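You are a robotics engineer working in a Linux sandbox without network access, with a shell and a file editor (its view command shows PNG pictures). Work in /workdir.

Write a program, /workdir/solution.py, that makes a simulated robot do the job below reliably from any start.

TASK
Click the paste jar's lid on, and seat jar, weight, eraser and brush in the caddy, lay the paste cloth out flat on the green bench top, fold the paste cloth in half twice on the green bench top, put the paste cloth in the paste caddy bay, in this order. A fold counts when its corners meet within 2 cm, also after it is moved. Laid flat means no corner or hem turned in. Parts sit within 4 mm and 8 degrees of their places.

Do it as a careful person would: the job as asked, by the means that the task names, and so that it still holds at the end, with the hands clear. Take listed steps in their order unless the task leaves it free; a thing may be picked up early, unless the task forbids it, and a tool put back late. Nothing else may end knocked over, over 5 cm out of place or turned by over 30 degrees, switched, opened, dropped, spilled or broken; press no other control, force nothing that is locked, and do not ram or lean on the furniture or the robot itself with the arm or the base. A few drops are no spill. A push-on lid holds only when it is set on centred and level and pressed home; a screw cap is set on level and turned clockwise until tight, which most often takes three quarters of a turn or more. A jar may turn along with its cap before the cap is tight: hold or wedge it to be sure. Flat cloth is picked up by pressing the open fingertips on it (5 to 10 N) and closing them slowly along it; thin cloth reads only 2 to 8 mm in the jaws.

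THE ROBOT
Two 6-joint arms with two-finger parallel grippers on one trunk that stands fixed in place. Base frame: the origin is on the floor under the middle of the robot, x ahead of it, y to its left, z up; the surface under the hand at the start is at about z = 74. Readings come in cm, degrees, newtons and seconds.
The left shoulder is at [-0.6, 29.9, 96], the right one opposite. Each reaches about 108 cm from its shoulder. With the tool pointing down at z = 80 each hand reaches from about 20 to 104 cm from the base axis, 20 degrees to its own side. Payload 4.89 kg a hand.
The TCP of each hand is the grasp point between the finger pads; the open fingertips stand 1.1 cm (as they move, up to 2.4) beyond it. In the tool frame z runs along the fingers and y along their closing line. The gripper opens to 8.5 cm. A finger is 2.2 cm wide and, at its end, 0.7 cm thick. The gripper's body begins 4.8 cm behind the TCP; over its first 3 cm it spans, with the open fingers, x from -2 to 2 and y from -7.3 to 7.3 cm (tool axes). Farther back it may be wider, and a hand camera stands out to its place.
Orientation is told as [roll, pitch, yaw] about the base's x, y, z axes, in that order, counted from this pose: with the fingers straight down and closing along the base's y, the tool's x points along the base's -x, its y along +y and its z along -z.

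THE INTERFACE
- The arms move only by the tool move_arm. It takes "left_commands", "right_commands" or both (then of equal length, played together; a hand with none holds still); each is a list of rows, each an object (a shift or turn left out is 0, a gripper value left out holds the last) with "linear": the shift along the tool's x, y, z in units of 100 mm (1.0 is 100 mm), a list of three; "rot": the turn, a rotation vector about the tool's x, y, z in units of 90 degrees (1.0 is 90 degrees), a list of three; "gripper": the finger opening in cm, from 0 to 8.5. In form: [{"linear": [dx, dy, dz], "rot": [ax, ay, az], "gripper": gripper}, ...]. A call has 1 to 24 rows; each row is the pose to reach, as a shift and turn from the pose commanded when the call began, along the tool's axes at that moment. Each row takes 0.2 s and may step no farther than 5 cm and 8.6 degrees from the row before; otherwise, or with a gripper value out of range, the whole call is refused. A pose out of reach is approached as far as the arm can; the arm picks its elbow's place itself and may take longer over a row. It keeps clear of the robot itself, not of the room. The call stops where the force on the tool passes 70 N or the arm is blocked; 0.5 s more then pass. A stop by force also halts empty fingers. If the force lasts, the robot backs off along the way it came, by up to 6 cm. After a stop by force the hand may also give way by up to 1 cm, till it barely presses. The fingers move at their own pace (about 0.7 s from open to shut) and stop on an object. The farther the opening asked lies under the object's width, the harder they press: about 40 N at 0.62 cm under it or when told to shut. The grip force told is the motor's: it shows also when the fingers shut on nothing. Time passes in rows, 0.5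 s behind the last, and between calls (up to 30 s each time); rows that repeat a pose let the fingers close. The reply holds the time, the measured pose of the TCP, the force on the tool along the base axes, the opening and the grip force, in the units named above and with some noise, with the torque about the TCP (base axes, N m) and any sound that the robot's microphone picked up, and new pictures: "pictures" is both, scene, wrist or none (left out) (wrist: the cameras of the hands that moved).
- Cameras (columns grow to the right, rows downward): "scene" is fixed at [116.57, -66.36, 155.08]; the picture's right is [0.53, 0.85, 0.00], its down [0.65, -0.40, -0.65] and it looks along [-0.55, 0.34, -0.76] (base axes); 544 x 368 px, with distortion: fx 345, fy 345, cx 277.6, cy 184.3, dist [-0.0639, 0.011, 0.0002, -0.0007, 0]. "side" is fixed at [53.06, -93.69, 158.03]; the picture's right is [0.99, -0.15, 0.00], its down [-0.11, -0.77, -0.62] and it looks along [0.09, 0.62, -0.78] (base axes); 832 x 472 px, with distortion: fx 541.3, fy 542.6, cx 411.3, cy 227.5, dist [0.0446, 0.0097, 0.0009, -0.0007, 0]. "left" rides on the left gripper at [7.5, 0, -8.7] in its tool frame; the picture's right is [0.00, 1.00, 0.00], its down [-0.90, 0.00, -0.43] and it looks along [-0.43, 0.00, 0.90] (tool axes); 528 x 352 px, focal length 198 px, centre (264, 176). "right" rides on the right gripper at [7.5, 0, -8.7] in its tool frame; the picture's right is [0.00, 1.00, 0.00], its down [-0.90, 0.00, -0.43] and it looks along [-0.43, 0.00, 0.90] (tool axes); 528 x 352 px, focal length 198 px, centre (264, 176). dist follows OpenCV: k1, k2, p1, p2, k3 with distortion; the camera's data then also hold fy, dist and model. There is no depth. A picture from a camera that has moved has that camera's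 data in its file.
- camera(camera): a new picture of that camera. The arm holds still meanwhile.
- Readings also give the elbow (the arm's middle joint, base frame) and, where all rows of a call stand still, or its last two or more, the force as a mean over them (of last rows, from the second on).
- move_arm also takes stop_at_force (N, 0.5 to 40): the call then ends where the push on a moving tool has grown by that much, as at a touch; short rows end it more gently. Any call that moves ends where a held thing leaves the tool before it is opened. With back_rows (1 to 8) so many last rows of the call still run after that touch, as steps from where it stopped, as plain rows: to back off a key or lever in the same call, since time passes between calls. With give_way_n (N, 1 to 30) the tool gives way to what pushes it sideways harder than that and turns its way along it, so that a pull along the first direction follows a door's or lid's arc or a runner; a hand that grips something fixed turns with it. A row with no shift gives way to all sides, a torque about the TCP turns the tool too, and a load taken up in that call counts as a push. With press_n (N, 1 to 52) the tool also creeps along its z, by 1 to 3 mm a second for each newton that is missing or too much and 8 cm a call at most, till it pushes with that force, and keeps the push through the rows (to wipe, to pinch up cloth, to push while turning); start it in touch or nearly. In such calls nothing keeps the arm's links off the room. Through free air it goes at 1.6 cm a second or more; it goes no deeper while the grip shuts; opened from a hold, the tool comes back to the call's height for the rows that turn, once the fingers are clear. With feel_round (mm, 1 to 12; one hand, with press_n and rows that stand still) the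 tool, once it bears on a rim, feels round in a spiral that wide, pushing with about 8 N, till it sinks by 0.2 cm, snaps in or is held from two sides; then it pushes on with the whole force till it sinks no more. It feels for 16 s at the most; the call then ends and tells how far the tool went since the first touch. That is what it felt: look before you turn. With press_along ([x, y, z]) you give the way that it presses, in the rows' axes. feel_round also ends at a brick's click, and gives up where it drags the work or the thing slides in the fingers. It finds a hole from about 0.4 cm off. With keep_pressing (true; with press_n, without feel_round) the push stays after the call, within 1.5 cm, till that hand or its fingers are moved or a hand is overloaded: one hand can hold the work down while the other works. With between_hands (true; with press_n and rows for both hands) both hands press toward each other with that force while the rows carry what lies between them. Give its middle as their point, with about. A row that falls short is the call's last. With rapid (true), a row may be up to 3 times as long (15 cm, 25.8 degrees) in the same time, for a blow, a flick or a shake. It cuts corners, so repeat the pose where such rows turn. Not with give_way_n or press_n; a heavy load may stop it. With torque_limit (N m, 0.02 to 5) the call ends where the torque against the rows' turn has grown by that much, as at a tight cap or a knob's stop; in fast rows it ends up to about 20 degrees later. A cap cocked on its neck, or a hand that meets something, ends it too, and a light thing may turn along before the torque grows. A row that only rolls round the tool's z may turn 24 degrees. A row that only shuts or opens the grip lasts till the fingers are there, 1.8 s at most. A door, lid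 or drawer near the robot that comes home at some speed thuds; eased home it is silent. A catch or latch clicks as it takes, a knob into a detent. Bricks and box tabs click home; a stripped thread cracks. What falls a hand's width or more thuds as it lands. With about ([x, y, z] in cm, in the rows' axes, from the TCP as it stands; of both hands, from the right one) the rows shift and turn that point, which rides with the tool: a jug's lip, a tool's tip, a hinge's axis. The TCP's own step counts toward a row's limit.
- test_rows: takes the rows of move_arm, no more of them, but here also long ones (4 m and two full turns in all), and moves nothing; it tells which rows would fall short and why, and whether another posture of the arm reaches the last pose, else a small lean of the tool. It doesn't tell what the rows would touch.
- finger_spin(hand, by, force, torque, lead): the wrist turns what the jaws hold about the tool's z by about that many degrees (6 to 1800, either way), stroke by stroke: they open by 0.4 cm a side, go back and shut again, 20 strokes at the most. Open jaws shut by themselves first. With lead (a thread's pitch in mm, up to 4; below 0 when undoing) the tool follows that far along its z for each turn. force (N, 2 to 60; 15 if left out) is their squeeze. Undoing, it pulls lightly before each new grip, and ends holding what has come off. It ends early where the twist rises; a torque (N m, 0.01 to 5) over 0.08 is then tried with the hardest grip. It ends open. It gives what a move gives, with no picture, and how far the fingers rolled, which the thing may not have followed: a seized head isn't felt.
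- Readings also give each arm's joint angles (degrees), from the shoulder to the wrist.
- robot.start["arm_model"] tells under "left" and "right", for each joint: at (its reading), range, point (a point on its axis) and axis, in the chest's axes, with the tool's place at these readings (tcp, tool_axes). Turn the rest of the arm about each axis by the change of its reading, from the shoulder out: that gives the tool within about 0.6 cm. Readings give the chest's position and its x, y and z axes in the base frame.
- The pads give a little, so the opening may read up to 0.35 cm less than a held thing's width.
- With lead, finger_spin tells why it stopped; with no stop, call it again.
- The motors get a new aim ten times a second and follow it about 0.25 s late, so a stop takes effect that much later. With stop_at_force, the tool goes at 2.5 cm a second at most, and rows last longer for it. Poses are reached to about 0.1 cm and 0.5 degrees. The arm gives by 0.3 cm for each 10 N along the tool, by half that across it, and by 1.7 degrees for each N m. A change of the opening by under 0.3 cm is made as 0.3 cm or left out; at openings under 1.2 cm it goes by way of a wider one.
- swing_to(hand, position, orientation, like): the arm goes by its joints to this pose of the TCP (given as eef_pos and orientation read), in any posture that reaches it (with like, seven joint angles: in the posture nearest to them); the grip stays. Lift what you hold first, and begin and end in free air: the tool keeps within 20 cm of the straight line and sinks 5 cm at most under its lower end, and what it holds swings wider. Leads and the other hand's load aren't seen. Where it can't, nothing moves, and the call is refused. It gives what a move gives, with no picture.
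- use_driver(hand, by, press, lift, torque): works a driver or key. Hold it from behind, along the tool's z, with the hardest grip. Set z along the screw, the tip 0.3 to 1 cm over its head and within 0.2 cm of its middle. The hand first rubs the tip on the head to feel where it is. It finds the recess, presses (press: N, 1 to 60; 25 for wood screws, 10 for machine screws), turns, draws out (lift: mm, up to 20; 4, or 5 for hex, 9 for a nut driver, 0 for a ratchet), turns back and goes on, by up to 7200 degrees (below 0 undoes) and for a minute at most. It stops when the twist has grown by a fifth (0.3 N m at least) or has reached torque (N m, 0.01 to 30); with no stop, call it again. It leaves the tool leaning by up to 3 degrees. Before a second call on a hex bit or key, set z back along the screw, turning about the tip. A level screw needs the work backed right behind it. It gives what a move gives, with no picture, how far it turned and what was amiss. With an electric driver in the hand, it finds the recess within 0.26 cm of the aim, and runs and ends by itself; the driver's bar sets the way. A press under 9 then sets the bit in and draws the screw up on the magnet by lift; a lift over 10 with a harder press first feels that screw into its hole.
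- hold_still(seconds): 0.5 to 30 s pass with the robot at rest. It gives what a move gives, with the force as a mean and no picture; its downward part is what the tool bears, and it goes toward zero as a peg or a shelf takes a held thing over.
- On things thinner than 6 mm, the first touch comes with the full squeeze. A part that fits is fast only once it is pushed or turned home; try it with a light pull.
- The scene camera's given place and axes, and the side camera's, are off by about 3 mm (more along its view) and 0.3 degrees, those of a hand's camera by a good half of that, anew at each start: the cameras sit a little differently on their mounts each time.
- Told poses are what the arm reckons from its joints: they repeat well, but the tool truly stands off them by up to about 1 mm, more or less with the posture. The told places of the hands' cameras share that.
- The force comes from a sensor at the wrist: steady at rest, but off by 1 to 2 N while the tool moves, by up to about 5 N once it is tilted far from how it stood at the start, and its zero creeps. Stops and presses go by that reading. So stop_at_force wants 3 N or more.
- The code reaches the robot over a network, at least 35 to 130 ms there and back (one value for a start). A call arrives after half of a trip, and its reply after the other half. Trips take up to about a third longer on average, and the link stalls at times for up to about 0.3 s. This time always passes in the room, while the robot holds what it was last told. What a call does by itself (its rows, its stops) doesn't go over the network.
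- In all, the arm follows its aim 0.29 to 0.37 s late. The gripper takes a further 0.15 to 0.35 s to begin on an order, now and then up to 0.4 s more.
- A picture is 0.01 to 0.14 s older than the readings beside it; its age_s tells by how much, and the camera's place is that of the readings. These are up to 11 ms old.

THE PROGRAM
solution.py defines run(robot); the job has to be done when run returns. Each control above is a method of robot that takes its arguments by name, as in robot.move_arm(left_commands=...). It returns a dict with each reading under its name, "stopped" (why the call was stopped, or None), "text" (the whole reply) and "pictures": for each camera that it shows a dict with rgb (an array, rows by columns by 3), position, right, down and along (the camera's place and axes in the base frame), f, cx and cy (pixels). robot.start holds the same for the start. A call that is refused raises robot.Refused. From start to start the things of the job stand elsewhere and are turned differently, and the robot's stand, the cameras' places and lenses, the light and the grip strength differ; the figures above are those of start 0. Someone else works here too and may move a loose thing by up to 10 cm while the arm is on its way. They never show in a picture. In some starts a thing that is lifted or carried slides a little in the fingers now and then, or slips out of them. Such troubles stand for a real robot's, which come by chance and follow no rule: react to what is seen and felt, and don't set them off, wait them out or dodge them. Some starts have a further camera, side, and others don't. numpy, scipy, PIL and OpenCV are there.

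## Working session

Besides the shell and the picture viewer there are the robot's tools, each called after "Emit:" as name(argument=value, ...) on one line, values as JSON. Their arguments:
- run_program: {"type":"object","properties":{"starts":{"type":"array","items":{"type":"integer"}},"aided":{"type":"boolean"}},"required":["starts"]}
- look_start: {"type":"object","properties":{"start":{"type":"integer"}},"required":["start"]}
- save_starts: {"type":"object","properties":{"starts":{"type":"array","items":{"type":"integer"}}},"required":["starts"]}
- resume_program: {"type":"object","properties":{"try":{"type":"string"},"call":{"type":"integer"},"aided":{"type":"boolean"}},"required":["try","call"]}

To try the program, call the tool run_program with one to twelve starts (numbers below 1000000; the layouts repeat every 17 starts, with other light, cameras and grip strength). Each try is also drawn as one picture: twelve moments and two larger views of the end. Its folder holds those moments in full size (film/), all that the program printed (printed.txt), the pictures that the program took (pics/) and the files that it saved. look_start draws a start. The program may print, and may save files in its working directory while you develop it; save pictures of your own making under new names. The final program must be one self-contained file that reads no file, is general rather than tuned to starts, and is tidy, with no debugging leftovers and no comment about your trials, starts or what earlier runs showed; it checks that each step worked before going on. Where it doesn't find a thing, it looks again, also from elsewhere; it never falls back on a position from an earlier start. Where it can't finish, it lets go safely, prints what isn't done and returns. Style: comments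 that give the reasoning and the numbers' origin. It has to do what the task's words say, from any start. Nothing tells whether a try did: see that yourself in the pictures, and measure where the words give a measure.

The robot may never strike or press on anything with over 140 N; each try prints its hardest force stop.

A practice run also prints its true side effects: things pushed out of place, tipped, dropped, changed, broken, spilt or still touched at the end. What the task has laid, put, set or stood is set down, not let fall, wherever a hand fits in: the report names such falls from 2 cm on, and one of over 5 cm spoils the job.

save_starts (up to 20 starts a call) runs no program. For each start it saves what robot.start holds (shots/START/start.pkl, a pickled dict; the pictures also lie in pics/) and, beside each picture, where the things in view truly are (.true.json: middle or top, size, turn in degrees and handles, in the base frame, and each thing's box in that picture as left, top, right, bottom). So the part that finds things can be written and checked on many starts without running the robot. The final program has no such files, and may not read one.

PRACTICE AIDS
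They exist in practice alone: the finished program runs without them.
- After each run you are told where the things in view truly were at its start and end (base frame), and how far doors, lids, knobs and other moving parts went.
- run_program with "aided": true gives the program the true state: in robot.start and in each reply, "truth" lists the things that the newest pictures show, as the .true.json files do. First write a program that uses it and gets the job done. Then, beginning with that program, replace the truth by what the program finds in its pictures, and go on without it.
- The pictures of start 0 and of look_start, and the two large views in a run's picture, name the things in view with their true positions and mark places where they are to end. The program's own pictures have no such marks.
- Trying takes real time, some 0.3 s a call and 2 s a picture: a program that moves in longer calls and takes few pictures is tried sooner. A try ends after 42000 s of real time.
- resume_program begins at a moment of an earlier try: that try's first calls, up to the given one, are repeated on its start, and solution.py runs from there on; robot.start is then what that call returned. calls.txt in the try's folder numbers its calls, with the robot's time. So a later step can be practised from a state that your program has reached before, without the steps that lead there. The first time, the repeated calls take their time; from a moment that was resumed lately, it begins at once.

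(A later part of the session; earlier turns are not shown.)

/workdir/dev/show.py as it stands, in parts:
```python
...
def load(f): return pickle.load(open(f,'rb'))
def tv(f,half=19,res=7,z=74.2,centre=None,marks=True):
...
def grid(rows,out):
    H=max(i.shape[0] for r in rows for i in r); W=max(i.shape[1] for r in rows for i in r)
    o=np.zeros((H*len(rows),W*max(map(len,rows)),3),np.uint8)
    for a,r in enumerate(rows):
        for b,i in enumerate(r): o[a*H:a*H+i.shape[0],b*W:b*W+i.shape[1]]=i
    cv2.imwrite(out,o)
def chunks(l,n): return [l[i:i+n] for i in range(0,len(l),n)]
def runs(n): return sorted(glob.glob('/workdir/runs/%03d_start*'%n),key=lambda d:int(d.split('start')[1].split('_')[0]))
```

Emit:
run_program(starts=[4,21,55,72,89,106,123,140,174], aided=true)

```text
start 4: the program ran to its end; ended at 91 s after 57 calls; force stops 0; side effects: none; picture: runs/007_start4/film.png
truly, at the start (base frame, cm): paste jar middle [83.3, -10.4, 76.4], turned -155.0 degrees; brass weight middle [56.5, -38.2, 76.1], turned 136.0 degrees; eraser middle [66.4, -36.8, 75.4], turned 37.0 degrees; paste brush middle [72.5, -20.8, 74.6], turned -45.0 degrees; jar lid middle [72.3, -29.7, 74.6], turned 164.0 degrees; paste cloth middle [73.1, -58.6, 75.9], its own corners [[73.3, -50.8, 74.5], [61.4, -59.7, 74.5], [67.0, -64.0, 76.9], [80.1, -61.7, 74.1]], 38% lying open; green bench top top [66.5, -72.1, 74.0], turned -135.0 degrees; paste caddy bay top [95.5, -31.7, 74.8], turned -135.0 degrees; letter m block middle [54.9, -71.9, 76.0], turned -135.0 degrees; letter k block middle [58.3, -68.5, 76.0], turned -135.0 degrees; type spacer middle [51.5, -75.3, 75.8], turned -135.0 degrees; letter r block middle [58.3, -75.3, 76.0], turned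 -135.0 degrees; letter o block middle [61.7, -71.9, 76.0], turned -135.0 degrees; letter e block middle [54.9, -78.7, 76.0], turned -135.0 degrees; type board middle [58.3, -75.3, 74.6], turned -135.0 degrees; drip tray middle [70.2, -55.1, 74.9], turned -131.0 degrees
truly, at the end (base frame, cm): paste jar middle [83.3, -10.4, 76.4], turned -155.0 degrees; brass weight middle [56.5, -38.2, 76.1], turned 136.0 degrees; eraser middle [66.4, -36.8, 75.4], turned 37.0 degrees; paste brush middle [72.5, -20.8, 74.6], turned -45.0 degrees; jar lid middle [72.3, -29.7, 74.6], turned 164.0 degrees; paste cloth middle [13.4, -83.9, 73.9], its own corners [[27.1, -72.5, 74.1], [21.2, -92.4, 75.7], [-0.2, -95.3, 74.3], [5.3, -73.6, 67.4]], 94% lying open; green bench top top [66.5, -72.1, 74.0], turned -135.0 degrees; paste caddy bay top [95.5, -31.7, 74.8], turned -135.0 degrees; letter c block middle [26.7, -100.2, 76.0], turned -135.0 degrees; letter e block middle [30.1, -96.8, 76.0], turned -135.0 degrees; type board middle [30.1, -103.6, 74.6], turned -135.0 degrees; type spacer middle [33.4, -100.2, 75.8], turned -135.0 degrees; type chase middle [41.8, -87.6, 75.5], turned -135.0 degrees; second right window handle middle [96.4, 6.6, 117.7], turned to 0.0 degrees (shut 0.0, open 90.0)
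truly, parts that move: second right window handle turns from 0 (shut) to 90 (open) degrees: 0 at the start, 0 to 0 on the way, 0 at the end
641.6040728092194

start 21: the program ran to its end; ended at 99 s after 59 calls; force stops 0; side effects: none; picture: runs/007_start21/film.png
truly, at the start (base frame, cm): paste jar middle [83.3, -10.4, 76.4], turned -155.0 degrees; brass weight middle [56.5, -38.2, 76.1], turned 136.0 degrees; eraser middle [66.4, -36.8, 75.4], turned 37.0 degrees; paste brush middle [72.5, -20.8, 74.6], turned -45.0 degrees; jar lid middle [72.3, -29.7, 74.6], turned 164.0 degrees; paste cloth middle [73.1, -58.6, 75.9], its own corners [[73.3, -50.8, 74.5], [61.4, -59.7, 74.5], [67.0, -64.0, 76.9], [80.1, -61.7, 74.1]], 38% lying open; green bench top top [66.5, -72.1, 74.0], turned -135.0 degrees; paste caddy bay top [95.5, -31.7, 74.8], turned -135.0 degrees; second right window handle middle [96.4, 6.6, 117.7], turned to 0.0 degrees (shut 0.0, open 90.0); letter m block middle [54.9, -71.9, 76.0], turned -135.0 degrees; letter k block middle [58.3, -68.5, 76.0], turned -135.0 degrees; type spacer middle [51.5, -75.3, 75.8], turned -135.0 degrees; letter r block middle [58.3, -75.3, 76.0], turned -135.0 degrees; letter o block middle [61.7, -71.9, 76.0], turned -135.0 degrees; letter e block middle [54.9, -78.7, 76.0], turned -135.0 degrees
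truly, at the end (base frame, cm): paste jar middle [83.3, -10.4, 76.4], turned -155.0 degrees; brass weight middle [56.5, -38.2, 76.1], turned 136.0 degrees; eraser middle [66.4, -36.8, 75.4], turned 37.0 degrees; paste brush middle [72.5, -20.8, 74.6], turned -45.0 degrees; jar lid middle [72.3, -29.7, 74.6], turned 164.0 degrees; paste cloth middle [16.5, -85.5, 74.5], its own corners [[25.0, -87.3, 76.9], [23.9, -93.0, 76.4], [2.3, -94.6, 74.4], [7.0, -75.5, 74.8]], 70% lying open; green bench top top [66.5, -72.1, 74.0], turned -135.0 degrees; paste caddy bay top [95.5, -31.7, 74.8], turned -135.0 degrees; letter f block middle [23.3, -103.6, 76.0], turned -135.0 degrees; letter c block middle [26.7, -100.2, 76.0], turned -135.0 degrees; letter e block middle [30.1, -96.8, 76.0], turned -135.0 degrees; letter m block middle [26.7, -107.0, 76.0], turned -135.0 degrees; letter p block middle [30.1, -103.6, 76.0], turned -135.0 degrees; type board middle [30.1, -103.6, 74.6], turned -135.0 degrees; type spacer middle [33.4, -100.2, 75.8], turned -135.0 degrees; clamp nut middle [33.4, -107.0, 75.4], turned 135.0 degrees
truly, parts that move: second right window handle turns from 0 (shut) to 90 (open) degrees: 0 at the start, 0 to 0 on the way, 0 at the end
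683.6343767642975

start 55: the program ran to its end; ended at 98 s after 59 calls; force stops 0; side effects: none; picture: runs/007_start55/film.png
truly, at the start (base frame, cm): paste jar middle [83.3, -10.4, 76.4], turned -155.0 degrees; brass weight middle [56.5, -38.2, 76.1], turned 136.0 degrees; eraser middle [66.4, -36.8, 75.4], turned 37.0 degrees; paste brush middle [72.5, -20.8, 74.6], turned -45.0 degrees; jar lid middle [72.3, -29.7, 74.6], turned 164.0 degrees; paste cloth middle [73.1, -58.6, 75.9], its own corners [[73.3, -50.8, 74.5], [61.4, -59.7, 74.5], [67.0, -64.0, 76.9], [80.1, -61.7, 74.1]], 38% lying open; green bench top top [66.5, -72.1, 74.0], turned -135.0 degrees; paste caddy bay top [95.5, -31.7, 74.8], turned -135.0 degrees; letter k block middle [58.3, -68.5, 76.0], turned -135.0 degrees; letter m block middle [54.9, -71.9, 76.0], turned -135.0 degrees; type spacer middle [51.5, -75.3, 75.8], turned -135.0 degrees; letter o block middle [61.7, -71.9, 76.0], turned -135.0 degrees; drip tray middle [70.2, -55.1, 74.9], turned -131.0 degrees; letter r block middle [58.3, -75.3, 76.0], turned -135.0 degrees; type board middle [58.3, -75.3, 74.6], turned -135.0 degrees; letter e block middle [54.9, -78.7, 76.0], turned -135.0 degrees
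truly, at the end (base frame, cm): paste jar middle [83.3, -10.4, 76.4], turned -155.0 degrees; brass weight middle [56.5, -38.2, 76.1], turned 136.0 degrees; eraser middle [66.4, -36.8, 75.4], turned 37.0 degrees; paste brush middle [72.5, -20.8, 74.6], turned -45.0 degrees; jar lid middle [72.3, -29.7, 74.6], turned 164.0 degrees; paste cloth middle [16.6, -85.0, 74.6], its own corners [[29.5, -86.3, 76.0], [23.8, -92.2, 76.4], [1.7, -93.4, 74.2], [11.1, -69.7, 74.1]], 73% lying open; green bench top top [66.5, -72.1, 74.0], turned -135.0 degrees; paste caddy bay top [95.5, -31.7, 74.8], turned -135.0 degrees; letter f block middle [23.3, -103.6, 76.0], turned -135.0 degrees; letter c block middle [26.7, -100.2, 76.0], turned -135.0 degrees; letter e block middle [30.1, -96.8, 76.0], turned -135.0 degrees; letter m block middle [26.7, -107.0, 76.0], turned -135.0 degrees; letter p block middle [30.1, -103.6, 76.0], turned -135.0 degrees; type board middle [30.1, -103.6, 74.6], turned -135.0 degrees; type spacer middle [33.4, -100.2, 75.8], turned -135.0 degrees; clamp nut middle [33.4, -107.0, 75.4], turned 135.0 degrees
truly, parts that move: second right window handle turns from 0 (shut) to 90 (open) degrees: 0 at the start, 0 to 0 on the way, 0 at the end
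673.7734463214874

start 72: the program ran to its end; ended at 102 s after 59 calls; force stops 0; side effects: none; picture: runs/007_start72/film.png
truly, at the start (base frame, cm): paste jar middle [83.3, -10.4, 76.4], turned -155.0 degrees; brass weight middle [56.5, -38.2, 76.1], turned 136.0 degrees; eraser middle [66.4, -36.8, 75.4], turned 37.0 degrees; paste brush middle [72.5, -20.8, 74.6], turned -45.0 degrees; jar lid middle [72.3, -29.7, 74.6], turned 164.0 degrees; paste cloth middle [73.1, -58.6, 75.9], its own corners [[73.3, -50.8, 74.5], [61.4, -59.7, 74.5], [67.0, -64.0, 76.9], [80.1, -61.7, 74.1]], 38% lying open; green bench top top [66.5, -72.1, 74.0], turned -135.0 degrees; paste caddy bay top [95.5, -31.7, 74.8], turned -135.0 degrees; letter m block middle [54.9, -71.9, 76.0], turned -135.0 degrees; letter k block middle [58.3, -68.5, 76.0], turned -135.0 degrees; type spacer middle [51.5, -75.3, 75.8], turned -135.0 degrees; letter r block middle [58.3, -75.3, 76.0], turned -135.0 degrees; letter o block middle [61.7, -71.9, 76.0], turned -135.0 degrees; letter e block middle [54.9, -78.7, 76.0], turned -135.0 degrees; type board middle [58.3, -75.3, 74.6], turned -135.0 degrees; drip tray middle [70.2, -55.1, 74.9], turned -131.0 degrees
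truly, at the end (base frame, cm): paste jar middle [83.3, -10.4, 76.4], turned -155.0 degrees; brass weight middle [56.5, -38.2, 76.1], turned 136.0 degrees; eraser middle [66.4, -36.8, 75.4], turned 37.0 degrees; paste brush middle [72.5, -20.8, 74.6], turned -45.0 degrees; jar lid middle [72.3, -29.7, 74.6], turned 164.0 degrees; paste cloth middle [15.0, -84.0, 74.0], its own corners [[27.6, -71.3, 74.1], [23.7, -92.2, 76.3], [2.7, -96.7, 74.1], [4.4, -73.8, 68.9]], 96% lying open; green bench top top [66.5, -72.1, 74.0], turned -135.0 degrees; paste caddy bay top [95.5, -31.7, 74.8], turned -135.0 degrees; letter f block middle [23.3, -103.6, 76.0], turned -135.0 degrees; letter c block middle [26.7, -100.2, 76.0], turned -135.0 degrees; letter m block middle [26.7, -107.0, 76.0], turned -135.0 degrees; letter p block middle [30.1, -103.6, 76.0], turned -135.0 degrees; type board middle [30.1, -103.6, 74.6], turned -135.0 degrees; letter e block middle [32.3, -96.8, 76.0], turned -135.0 degrees; type spacer middle [33.5, -100.2, 75.8], turned -135.0 degrees; clamp nut middle [33.5, -107.0, 75.4], turned 135.0 degrees
truly, parts that move: second right window handle turns from 0 (shut) to 90 (open) degrees: 0 at the start, 0 to 0 on the way, 0 at the end
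678.2653951644897

start 89: the program ran to its end; ended at 87 s after 59 calls; force stops 0; side effects: none; picture: runs/007_start89/film.png
truly, at the start (base frame, cm): paste jar middle [83.3, -10.4, 76.4], turned -155.0 degrees; brass weight middle [56.5, -38.2, 76.1], turned 136.0 degrees; eraser middle [66.4, -36.8, 75.4], turned 37.0 degrees; paste brush middle [72.5, -20.8, 74.6], turned -45.0 degrees; jar lid middle [72.3, -29.7, 74.6], turned 164.0 degrees; paste cloth middle [73.1, -58.6, 75.9], its own corners [[73.3, -50.8, 74.5], [61.4, -59.7, 74.5], [67.0, -64.0, 76.9], [80.1, -61.7, 74.1]], 38% lying open; green bench top top [66.5, -72.1, 74.0], turned -135.0 degrees; paste caddy bay top [95.5, -31.7, 74.8], turned -135.0 degrees; letter k block middle [58.3, -68.5, 76.0], turned -135.0 degrees; letter m block middle [54.9, -71.9, 76.0], turned -135.0 degrees; type spacer middle [51.5, -75.3, 75.8], turned -135.0 degrees; drip tray middle [70.2, -55.1, 74.9], turned -131.0 degrees; letter o block middle [61.7, -71.9, 76.0], turned -135.0 degrees; letter r block middle [58.3, -75.3, 76.0], turned -135.0 degrees; type board middle [58.3, -75.3, 74.6], turned -135.0 degrees; letter e block middle [54.9, -78.7, 76.0], turned -135.0 degrees
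truly, at the end (base frame, cm): paste jar middle [83.3, -10.4, 76.4], turned -155.0 degrees; brass weight middle [56.5, -38.2, 76.1], turned 136.0 degrees; eraser middle [66.4, -36.8, 75.4], turned 37.0 degrees; paste brush middle [72.5, -20.8, 74.6], turned -45.0 degrees; jar lid middle [72.3, -29.7, 74.6], turned 164.0 degrees; paste cloth middle [17.0, -85.5, 74.4], its own corners [[27.0, -71.5, 74.1], [24.3, -92.8, 76.4], [16.9, -99.0, 76.0], [2.5, -78.8, 74.2]], 75% lying open; green bench top top [66.5, -72.1, 74.0], turned -135.0 degrees; paste caddy bay top [95.5, -31.7, 74.8], turned -135.0 degrees; letter f block middle [23.3, -103.6, 76.0], turned -135.0 degrees; letter c block middle [26.7, -100.2, 76.0], turned -135.0 degrees; letter m block middle [26.7, -107.0, 76.0], turned -135.0 degrees; letter e block middle [30.1, -96.8, 76.0], turned -135.0 degrees; letter p block middle [30.1, -103.6, 76.0], turned -135.0 degrees; type board middle [30.1, -103.6, 74.6], turned -135.0 degrees; type spacer middle [33.4, -100.2, 75.8], turned -135.0 degrees; clamp nut middle [33.4, -107.0, 75.4], turned 135.0 degrees
truly, parts that move: second right window handle turns from 0 (shut) to 90 (open) degrees: 0 at the start, 0 to 0 on the way, 0 at the end
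578.9699821472168

start 106: the program ran to its end; ended at 102 s after 59 calls; force stops 0; side effects: none; picture: runs/007_start106/film.png
truly, at the start (base frame, cm): paste jar middle [83.3, -10.4, 76.4], turned -155.0 degrees; brass weight middle [56.5, -38.2, 76.1], turned 136.0 degrees; eraser middle [66.4, -36.8, 75.4], turned 37.0 degrees; paste brush middle [72.5, -20.8, 74.6], turned -45.0 degrees; jar lid middle [72.3, -29.7, 74.6], turned 164.0 degrees; paste cloth middle [73.1, -58.6, 75.9], its own corners [[73.3, -50.8, 74.5], [61.4, -59.7, 74.5], [67.0, -64.0, 76.9], [80.1, -61.7, 74.1]], 38% lying open; green bench top top [66.5, -72.1, 74.0], turned -135.0 degrees; paste caddy bay top [95.5, -31.7, 74.8], turned -135.0 degrees; letter k block middle [58.3, -68.5, 76.0], turned -135.0 degrees; letter m block middle [54.9, -71.9, 76.0], turned -135.0 degrees; drip tray middle [70.2, -55.1, 74.9], turned -131.0 degrees; type spacer middle [51.5, -75.3, 75.8], turned -135.0 degrees; letter o block middle [61.7, -71.9, 76.0], turned -135.0 degrees; letter r block middle [58.3, -75.3, 76.0], turned -135.0 degrees; type board middle [58.3, -75.3, 74.6], turned -135.0 degrees; letter e block middle [54.9, -78.7, 76.0], turned -135.0 degrees
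truly, at the end (base frame, cm): paste jar middle [83.3, -10.4, 76.4], turned -155.0 degrees; brass weight middle [56.5, -38.2, 76.1], turned 136.0 degrees; eraser middle [66.4, -36.8, 75.4], turned 37.0 degrees; paste brush middle [72.5, -20.8, 74.6], turned -45.0 degrees; jar lid middle [72.3, -29.7, 74.6], turned 164.0 degrees; paste cloth middle [16.7, -84.9, 74.5], its own corners [[26.2, -88.3, 75.6], [23.0, -92.6, 75.1], [1.6, -92.6, 74.3], [12.6, -70.3, 74.1]], 74% lying open; green bench top top [66.5, -72.1, 74.0], turned -135.0 degrees; paste caddy bay top [95.5, -31.7, 74.8], turned -135.0 degrees; letter c block middle [26.7, -100.2, 76.0], turned -135.0 degrees; letter e block middle [30.1, -96.8, 76.0], turned -135.0 degrees; letter p block middle [30.1, -103.6, 76.0], turned -135.0 degrees; type board middle [30.1, -103.6, 74.6], turned -135.0 degrees; type spacer middle [33.4, -100.2, 75.8], turned -135.0 degrees; clamp nut middle [33.4, -107.0, 75.4], turned 135.0 degrees; letter o block middle [36.8, -103.6, 76.0], turned -135.0 degrees; second right window handle middle [96.4, 6.6, 117.7], turned to 0.0 degrees (shut 0.0, open 90.0)
truly, parts that move: second right window handle turns from 0 (shut) to 90 (open) degrees: 0 at the start, 0 to 0 on the way, 0 at the end
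726.2302136421204

start 123: the program ran to its end; ended at 97 s after 57 calls; force stops 0; side effects: none; picture: runs/007_start123/film.png
truly, at the start (base frame, cm): paste jar middle [83.3, -10.4, 76.4], turned -155.0 degrees; brass weight middle [56.5, -38.2, 76.1], turned 136.0 degrees; eraser middle [66.4, -36.8, 75.4], turned 37.0 degrees; paste brush middle [72.5, -20.8, 74.6], turned -45.0 degrees; jar lid middle [72.3, -29.7, 74.6], turned 164.0 degrees; paste cloth middle [73.1, -58.6, 75.9], its own corners [[73.3, -50.8, 74.5], [61.4, -59.7, 74.5], [67.0, -64.0, 76.9], [80.1, -61.7, 74.1]], 38% lying open; green bench top top [66.5, -72.1, 74.0], turned -135.0 degrees; paste caddy bay top [95.5, -31.7, 74.8], turned -135.0 degrees; letter m block middle [54.9, -71.9, 76.0], turned -135.0 degrees; letter k block middle [58.3, -68.5, 76.0], turned -135.0 degrees; type spacer middle [51.5, -75.3, 75.8], turned -135.0 degrees; letter r block middle [58.3, -75.3, 76.0], turned -135.0 degrees; letter o block middle [61.7, -71.9, 76.0], turned -135.0 degrees; letter e block middle [54.9, -78.7, 76.0], turned -135.0 degrees; type board middle [58.3, -75.3, 74.6], turned -135.0 degrees; letter t block middle [58.3, -82.1, 76.0], turned -135.0 degrees
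truly, at the end (base frame, cm): paste jar middle [83.3, -10.4, 76.4], turned -155.0 degrees; brass weight middle [56.5, -38.2, 76.1], turned 136.0 degrees; eraser middle [66.4, -36.8, 75.4], turned 37.0 degrees; paste brush middle [72.5, -20.8, 74.6], turned -45.0 degrees; jar lid middle [72.3, -29.7, 74.6], turned 164.0 degrees; paste cloth middle [18.0, -80.8, 74.0], its own corners [[31.5, -69.2, 74.1], [25.7, -88.6, 75.4], [4.6, -92.8, 74.3], [8.6, -69.7, 68.7]], 94% lying open; green bench top top [66.5, -72.1, 74.0], turned -135.0 degrees; paste caddy bay top [95.5, -31.7, 74.8], turned -135.0 degrees; letter f block middle [23.3, -103.6, 76.0], turned -135.0 degrees; letter c block middle [26.7, -100.2, 76.0], turned -135.0 degrees; letter e block middle [30.1, -96.8, 76.0], turned -135.0 degrees; letter m block middle [26.7, -107.0, 76.0], turned -135.0 degrees; letter p block middle [30.1, -103.6, 76.0], turned -135.0 degrees; type board middle [30.1, -103.6, 74.6], turned -135.0 degrees; type spacer middle [33.4, -100.2, 75.8], turned -135.0 degrees; clamp nut middle [33.4, -107.0, 75.4], turned 135.0 degrees
truly, parts that move: second right window handle turns from 0 (shut) to 90 (open) degrees: 0 at the start, 0 to 0 on the way, 0 at the end
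659.049733877182

start 140: the program ran to its end; ended at 109 s after 59 calls; force stops 0; side effects: none; picture: runs/007_start140/film.png
truly, at the start (base frame, cm): paste jar middle [83.3, -10.4, 76.4], turned -155.0 degrees; brass weight middle [56.5, -38.2, 76.1], turned 136.0 degrees; eraser middle [66.4, -36.8, 75.4], turned 37.0 degrees; paste brush middle [72.5, -20.8, 74.6], turned -45.0 degrees; jar lid middle [72.3, -29.7, 74.6], turned 164.0 degrees; paste cloth middle [73.1, -58.6, 75.9], its own corners [[73.3, -50.8, 74.5], [61.4, -59.7, 74.5], [67.0, -64.0, 76.9], [80.1, -61.7, 74.1]], 38% lying open; green bench top top [66.5, -72.1, 74.0], turned -135.0 degrees; paste caddy bay top [95.5, -31.7, 74.8], turned -135.0 degrees; letter k block middle [58.3, -68.5, 76.0], turned -135.0 degrees; letter m block middle [54.9, -71.9, 76.0], turned -135.0 degrees; drip tray middle [70.2, -55.1, 74.9], turned -131.0 degrees; type spacer middle [51.5, -75.3, 75.8], turned -135.0 degrees; letter o block middle [61.7, -71.9, 76.0], turned -135.0 degrees; letter r block middle [58.3, -75.3, 76.0], turned -135.0 degrees; second right window handle middle [96.4, 6.6, 117.7], turned to 0.0 degrees (shut 0.0, open 90.0); type board middle [58.3, -75.3, 74.6], turned -135.0 degrees
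truly, at the end (base frame, cm): paste jar middle [83.3, -10.4, 76.4], turned -155.0 degrees; brass weight middle [56.5, -38.2, 76.1], turned 136.0 degrees; eraser middle [66.4, -36.8, 75.4], turned 37.0 degrees; paste brush middle [72.5, -20.8, 74.6], turned -45.0 degrees; jar lid middle [72.3, -29.7, 74.6], turned 164.0 degrees; paste cloth middle [18.2, -86.0, 74.6], its own corners [[27.4, -71.9, 74.1], [25.1, -92.4, 76.0], [19.3, -98.0, 77.5], [3.2, -79.8, 74.1]], 71% lying open; green bench top top [66.5, -72.1, 74.0], turned -135.0 degrees; paste caddy bay top [95.5, -31.7, 74.8], turned -135.0 degrees; letter f block middle [23.3, -103.6, 76.0], turned -135.0 degrees; letter c block middle [27.3, -100.9, 76.0], turned -136.0 degrees; letter m block middle [26.7, -107.0, 76.0], turned -135.0 degrees; letter e block middle [30.1, -96.8, 76.0], turned -135.0 degrees; letter p block middle [30.1, -103.6, 76.0], turned -135.0 degrees; type board middle [30.1, -103.6, 74.6], turned -135.0 degrees; type spacer middle [33.4, -100.2, 75.8], turned -135.0 degrees; clamp nut middle [33.5, -107.0, 75.4], turned 135.0 degrees
truly, parts that move: second right window handle turns from 0 (shut) to 90 (open) degrees: 0 at the start, 0 to 0 on the way, 0 at the end
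769.2199075222015

start 174: the program ran to its end; ended at 98 s after 59 calls; force stops 0; side effects: none; picture: runs/007_start174/film.png
truly, at the start (base frame, cm): paste jar middle [83.3, -10.4, 76.4], turned -155.0 degrees; brass weight middle [56.5, -38.2, 76.1], turned 136.0 degrees; eraser middle [66.4, -36.8, 75.4], turned 37.0 degrees; paste brush middle [72.5, -20.8, 74.6], turned -45.0 degrees; jar lid middle [72.3, -29.7, 74.6], turned 164.0 degrees; paste cloth middle [73.1, -58.6, 75.9], its own corners [[73.3, -50.8, 74.5], [61.4, -59.7, 74.5], [67.0, -64.0, 76.9], [80.1, -61.7, 74.1]], 38% lying open; green bench top top [66.5, -72.1, 74.0], turned -135.0 degrees; paste caddy bay top [95.5, -31.7, 74.8], turned -135.0 degrees; letter k block middle [58.3, -68.5, 76.0], turned -135.0 degrees; letter m block middle [54.9, -71.9, 76.0], turned -135.0 degrees; type spacer middle [51.5, -75.3, 75.8], turned -135.0 degrees; letter o block middle [61.7, -71.9, 76.0], turned -135.0 degrees; letter r block middle [58.3, -75.3, 76.0], turned -135.0 degrees; drip tray middle [70.2, -55.1, 74.9], turned -131.0 degrees; type board middle [58.3, -75.3, 74.6], turned -135.0 degrees; letter e block middle [54.9, -78.7, 76.0], turned -135.0 degrees
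truly, at the end (base frame, cm): paste jar middle [83.3, -10.4, 76.4], turned -155.0 degrees; brass weight middle [56.5, -38.2, 76.1], turned 136.0 degrees; eraser middle [66.4, -36.8, 75.4], turned 37.0 degrees; paste brush middle [72.5, -20.8, 74.6], turned -45.0 degrees; jar lid middle [72.3, -29.7, 74.6], turned 164.0 degrees; paste cloth middle [16.3, -84.1, 74.5], its own corners [[25.9, -87.0, 75.2], [22.2, -92.1, 74.8], [0.6, -91.5, 74.3], [11.1, -68.3, 73.7]], 78% lying open; green bench top top [66.5, -72.1, 74.0], turned -135.0 degrees; paste caddy bay top [95.5, -31.7, 74.8], turned -135.0 degrees; letter c block middle [26.7, -100.2, 76.0], turned -135.0 degrees; letter e block middle [30.1, -96.8, 76.0], turned -135.0 degrees; type board middle [30.1, -103.6, 74.6], turned -135.0 degrees; type spacer middle [33.4, -100.2, 75.8], turned -135.0 degrees; letter o block middle [36.8, -103.6, 76.0], turned -135.0 degrees; type chase middle [41.8, -87.6, 75.5], turned -135.0 degrees
664.2721381187439
```

```bash
cd /workdir; grep -h TRIAL runs/007*/log.txt | sort | cut -c7- | tr -d "'" | tr -s ' '; cd dev; python3 -c "
from show import *
ims=[]
for d in runs(7):
  for f in sorted(glob.glob(d+'/p*flap*.pkl')):
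    p=load(f); i=min((0,2),key=lambda i:np.linalg.norm((p['corners'][i]-p['position'])[:2])); ims.append(tv(f,res=13,half=10,centre=p['corners'][i]))
grid(chunks(ims,5),'m1.png')"
```

```text
(D, 0.5, 0, 3) False 0.0 [ 0.5 -1.7 2.4] 0.5
(D, 0.5, 0, 3) False 0.0 [ 0.7 -1.8 2.6] 0.3
(D, 0.5, 0, 3) True 0.16 [-0.1 0. -0.6] 3.5
(D, 1.0, 0, 2) False 0.0 [0.2 1.9 2.9] 0.1
(D, 1.0, 0, 2) False 0.03 [ 0.4 -1.9 2.5] 0.3
(D, 1.0, 0, 2) True 0.0 [ 0.6 -1.7 2.6] 0.4
(D, 1.0, 0, 3) False 0.0 [ 0.4 -2. 2.1] 0.8
(D, 1.0, 0, 3) False 0.0 [0.3 2.3 2.8] 0.1
(D, 1.0, 0, 3) False 0.0 [0.4 2.1 2.9] 0.1
(D, 1.6, 0, 2) False 0.0 [ 0.4 -2.6 2.7] 0.3
(D, 1.6, 0, 2) False 0.0 [0.3 2.2 2.9] 0.1
(D, 1.6, 0, 2) False 0.03 [0.4 2.3 3. ] 0.1
(D, 1.6, 0, 3) False 0.0 [ 0.2 -2.6 1.8] 0.9
(D, 1.6, 0, 3) False 0.0 [0.4 2.5 2.8] 0.1
(D, 1.6, 0, 3) True 0.12 [ 0. -0. -0.] 2.9
(D, 2.2, 0, 2) False 0.0 [0. 2.7 3. ] 0.1
(D, 2.2, 0, 2) False 0.0 [0.3 2.8 2.8] 0.1
(D, 2.2, 0, 2) False 0.0 [0.5 2.8 2.8] 0.1
(D, 2.3, 0, 3) False 0.0 [ 0.3 -3.3 2.5] 0.4
(D, 2.3, 0, 3) True 0.0 [ 0.2 -3. 2.6] 0.3
(D, 2.3, 0, 3) True 0.0 [ 0.3 -3.7 2.8] 0.1
(E, 0.5, 1.0, 3) False 0.0 [ 1.2 -0.9 2.5] 0.5
(E, 0.5, 1.0, 3) False 0.0 [ 1.2 -1.2 2.4] 0.5
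(E, 0.5, 1.0, 3) False 0.0 [ 1.3 -1.3 2.4] 0.4
(E, 1.0, 0.6, 2) False 0.0 [1.4 1.3 2.9] 0.1
(E, 1.0, 0.6, 2) False 0.07 [-1.1 1.3 2.5] 0.4
(E, 1.0, 0.6, 2) True 0.08 [-1.1 1.8 2.7] 0.1
(E, 1.0, 1.2, 2) False 0.0 [ 1.5 -1.3 2.3] 0.6
(E, 1.0, 1.2, 2) False 0.0 [1.6 1.2 2.9] 0.1
(E, 1.0, 1.2, 2) False 0.0 [1.8 1.2 2.8] 0.1
(E, 1.2, 1.2, 3) False 0.0 [ 1.5 -1.4 2.6] 0.3
(E, 1.2, 1.2, 3) True 0.17 [ 0.9 -0. -0.6] 3.5
(E, 1.2, 1.2, 3) True 0.23 [ 0.4 -0. -1.3] 4.3
(E, 1.6, 0.6, 2) False 0.0 [-1.1 1.9 2.4] 0.4
(E, 1.6, 0.6, 2) False 0.0 [1.1 1.7 2.9] 0.1
(E, 1.6, 0.6, 2) False 0.0 [1.3 1.9 2.3] 0.1
(E, 1.6, 1.2, 2) False 0.0 [ 1.5 -1.7 2.2] 0.7
(E, 1.6, 1.2, 2) False 0.0 [-1.8 2.3 2.7] 0.2
(E, 1.6, 1.2, 2) False 0.04 [1.7 1.7 3. ] 0.1
(E, 2.1, 0.6, 3) False 0.0 [1. 2.3 2.4] 0.1
(E, 2.1, 0.6, 3) False 0.0 [1.1 2.4 2.8] 0.1
(E, 2.1, 0.6, 3) True 0.16 [-0.8 1.1 0.3] 2.8
(E, 2.1, 1.2, 3) False 0.0 [ 1.6 -3.2 2.5] 0.4
(E, 2.1, 1.2, 3) False 0.07 [-1. 2.5 2. ] 0.9
(E, 2.1, 1.2, 3) True 0.11 [0.6 2.7 1. ] 1.9
(X, 1.2, 0, 2) False 0.0 [ 1.9 -0.4 2.9] 0.1
(X, 1.2, 0, 2) True 0.19 [-1.1 -0. -0.5] 3.5
(X, 1.2, 0, 2) True 0.25 [-1.5 -0. -0.6] 3.5
(X, 2.0, 0, 2) True 0.14 [ 2.4 -0. -0.4] 3.3
(X, 2.0, 0, 2) True 0.16 [ 2.3 -0. -0.6] 3.6
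(X, 2.0, 0, 2) True 0.25 [-2. -0.1 -0.8] 3.8
(X, 2.0, 0, 3) True 0.24 [ 2.1 0. -1. ] 4.0
(X, 2.0, 0, 3) True 0.24 [ 2.2 -0. -0.8] 3.8
(X, 2.0, 0, 3) True 0.29 [ 1.9 -0. -1. ] 4.1
```

View /workdir/dev/m1.png

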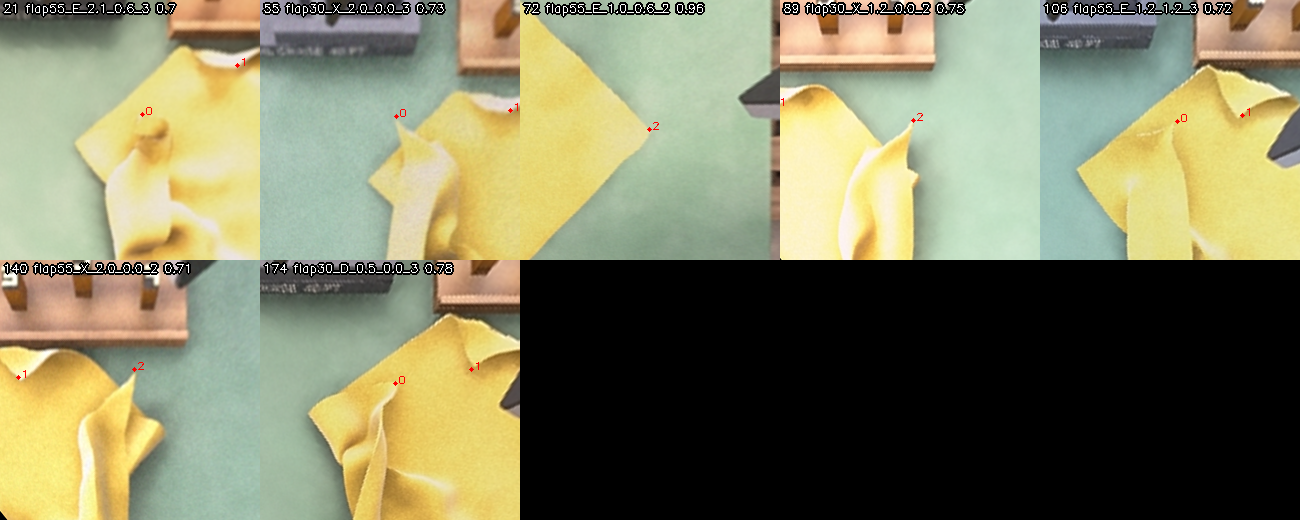

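```bash
cd /workdir; ls dev runs | head -120
```

```text
dev:
base.py
e1.py
m1.png
m2.png
mont.py
show.py
u.py

runs:
002_start0
003_start0
003_start12
003_start4
003_start8
004_start106
004_start123
004_start140
004_start157
004_start174
004_start191
004_start21
004_start38
004_start4
004_start55
004_start72
004_start89
005_start191
006_start106
006_start123
006_start140
006_start157
006_start174
006_start191
006_start21
006_start38
006_start4
006_start55
006_start72
006_start89
007_start106
007_start123
007_start140
007_start174
007_start21
007_start4
007_start55
007_start72
007_start89
```

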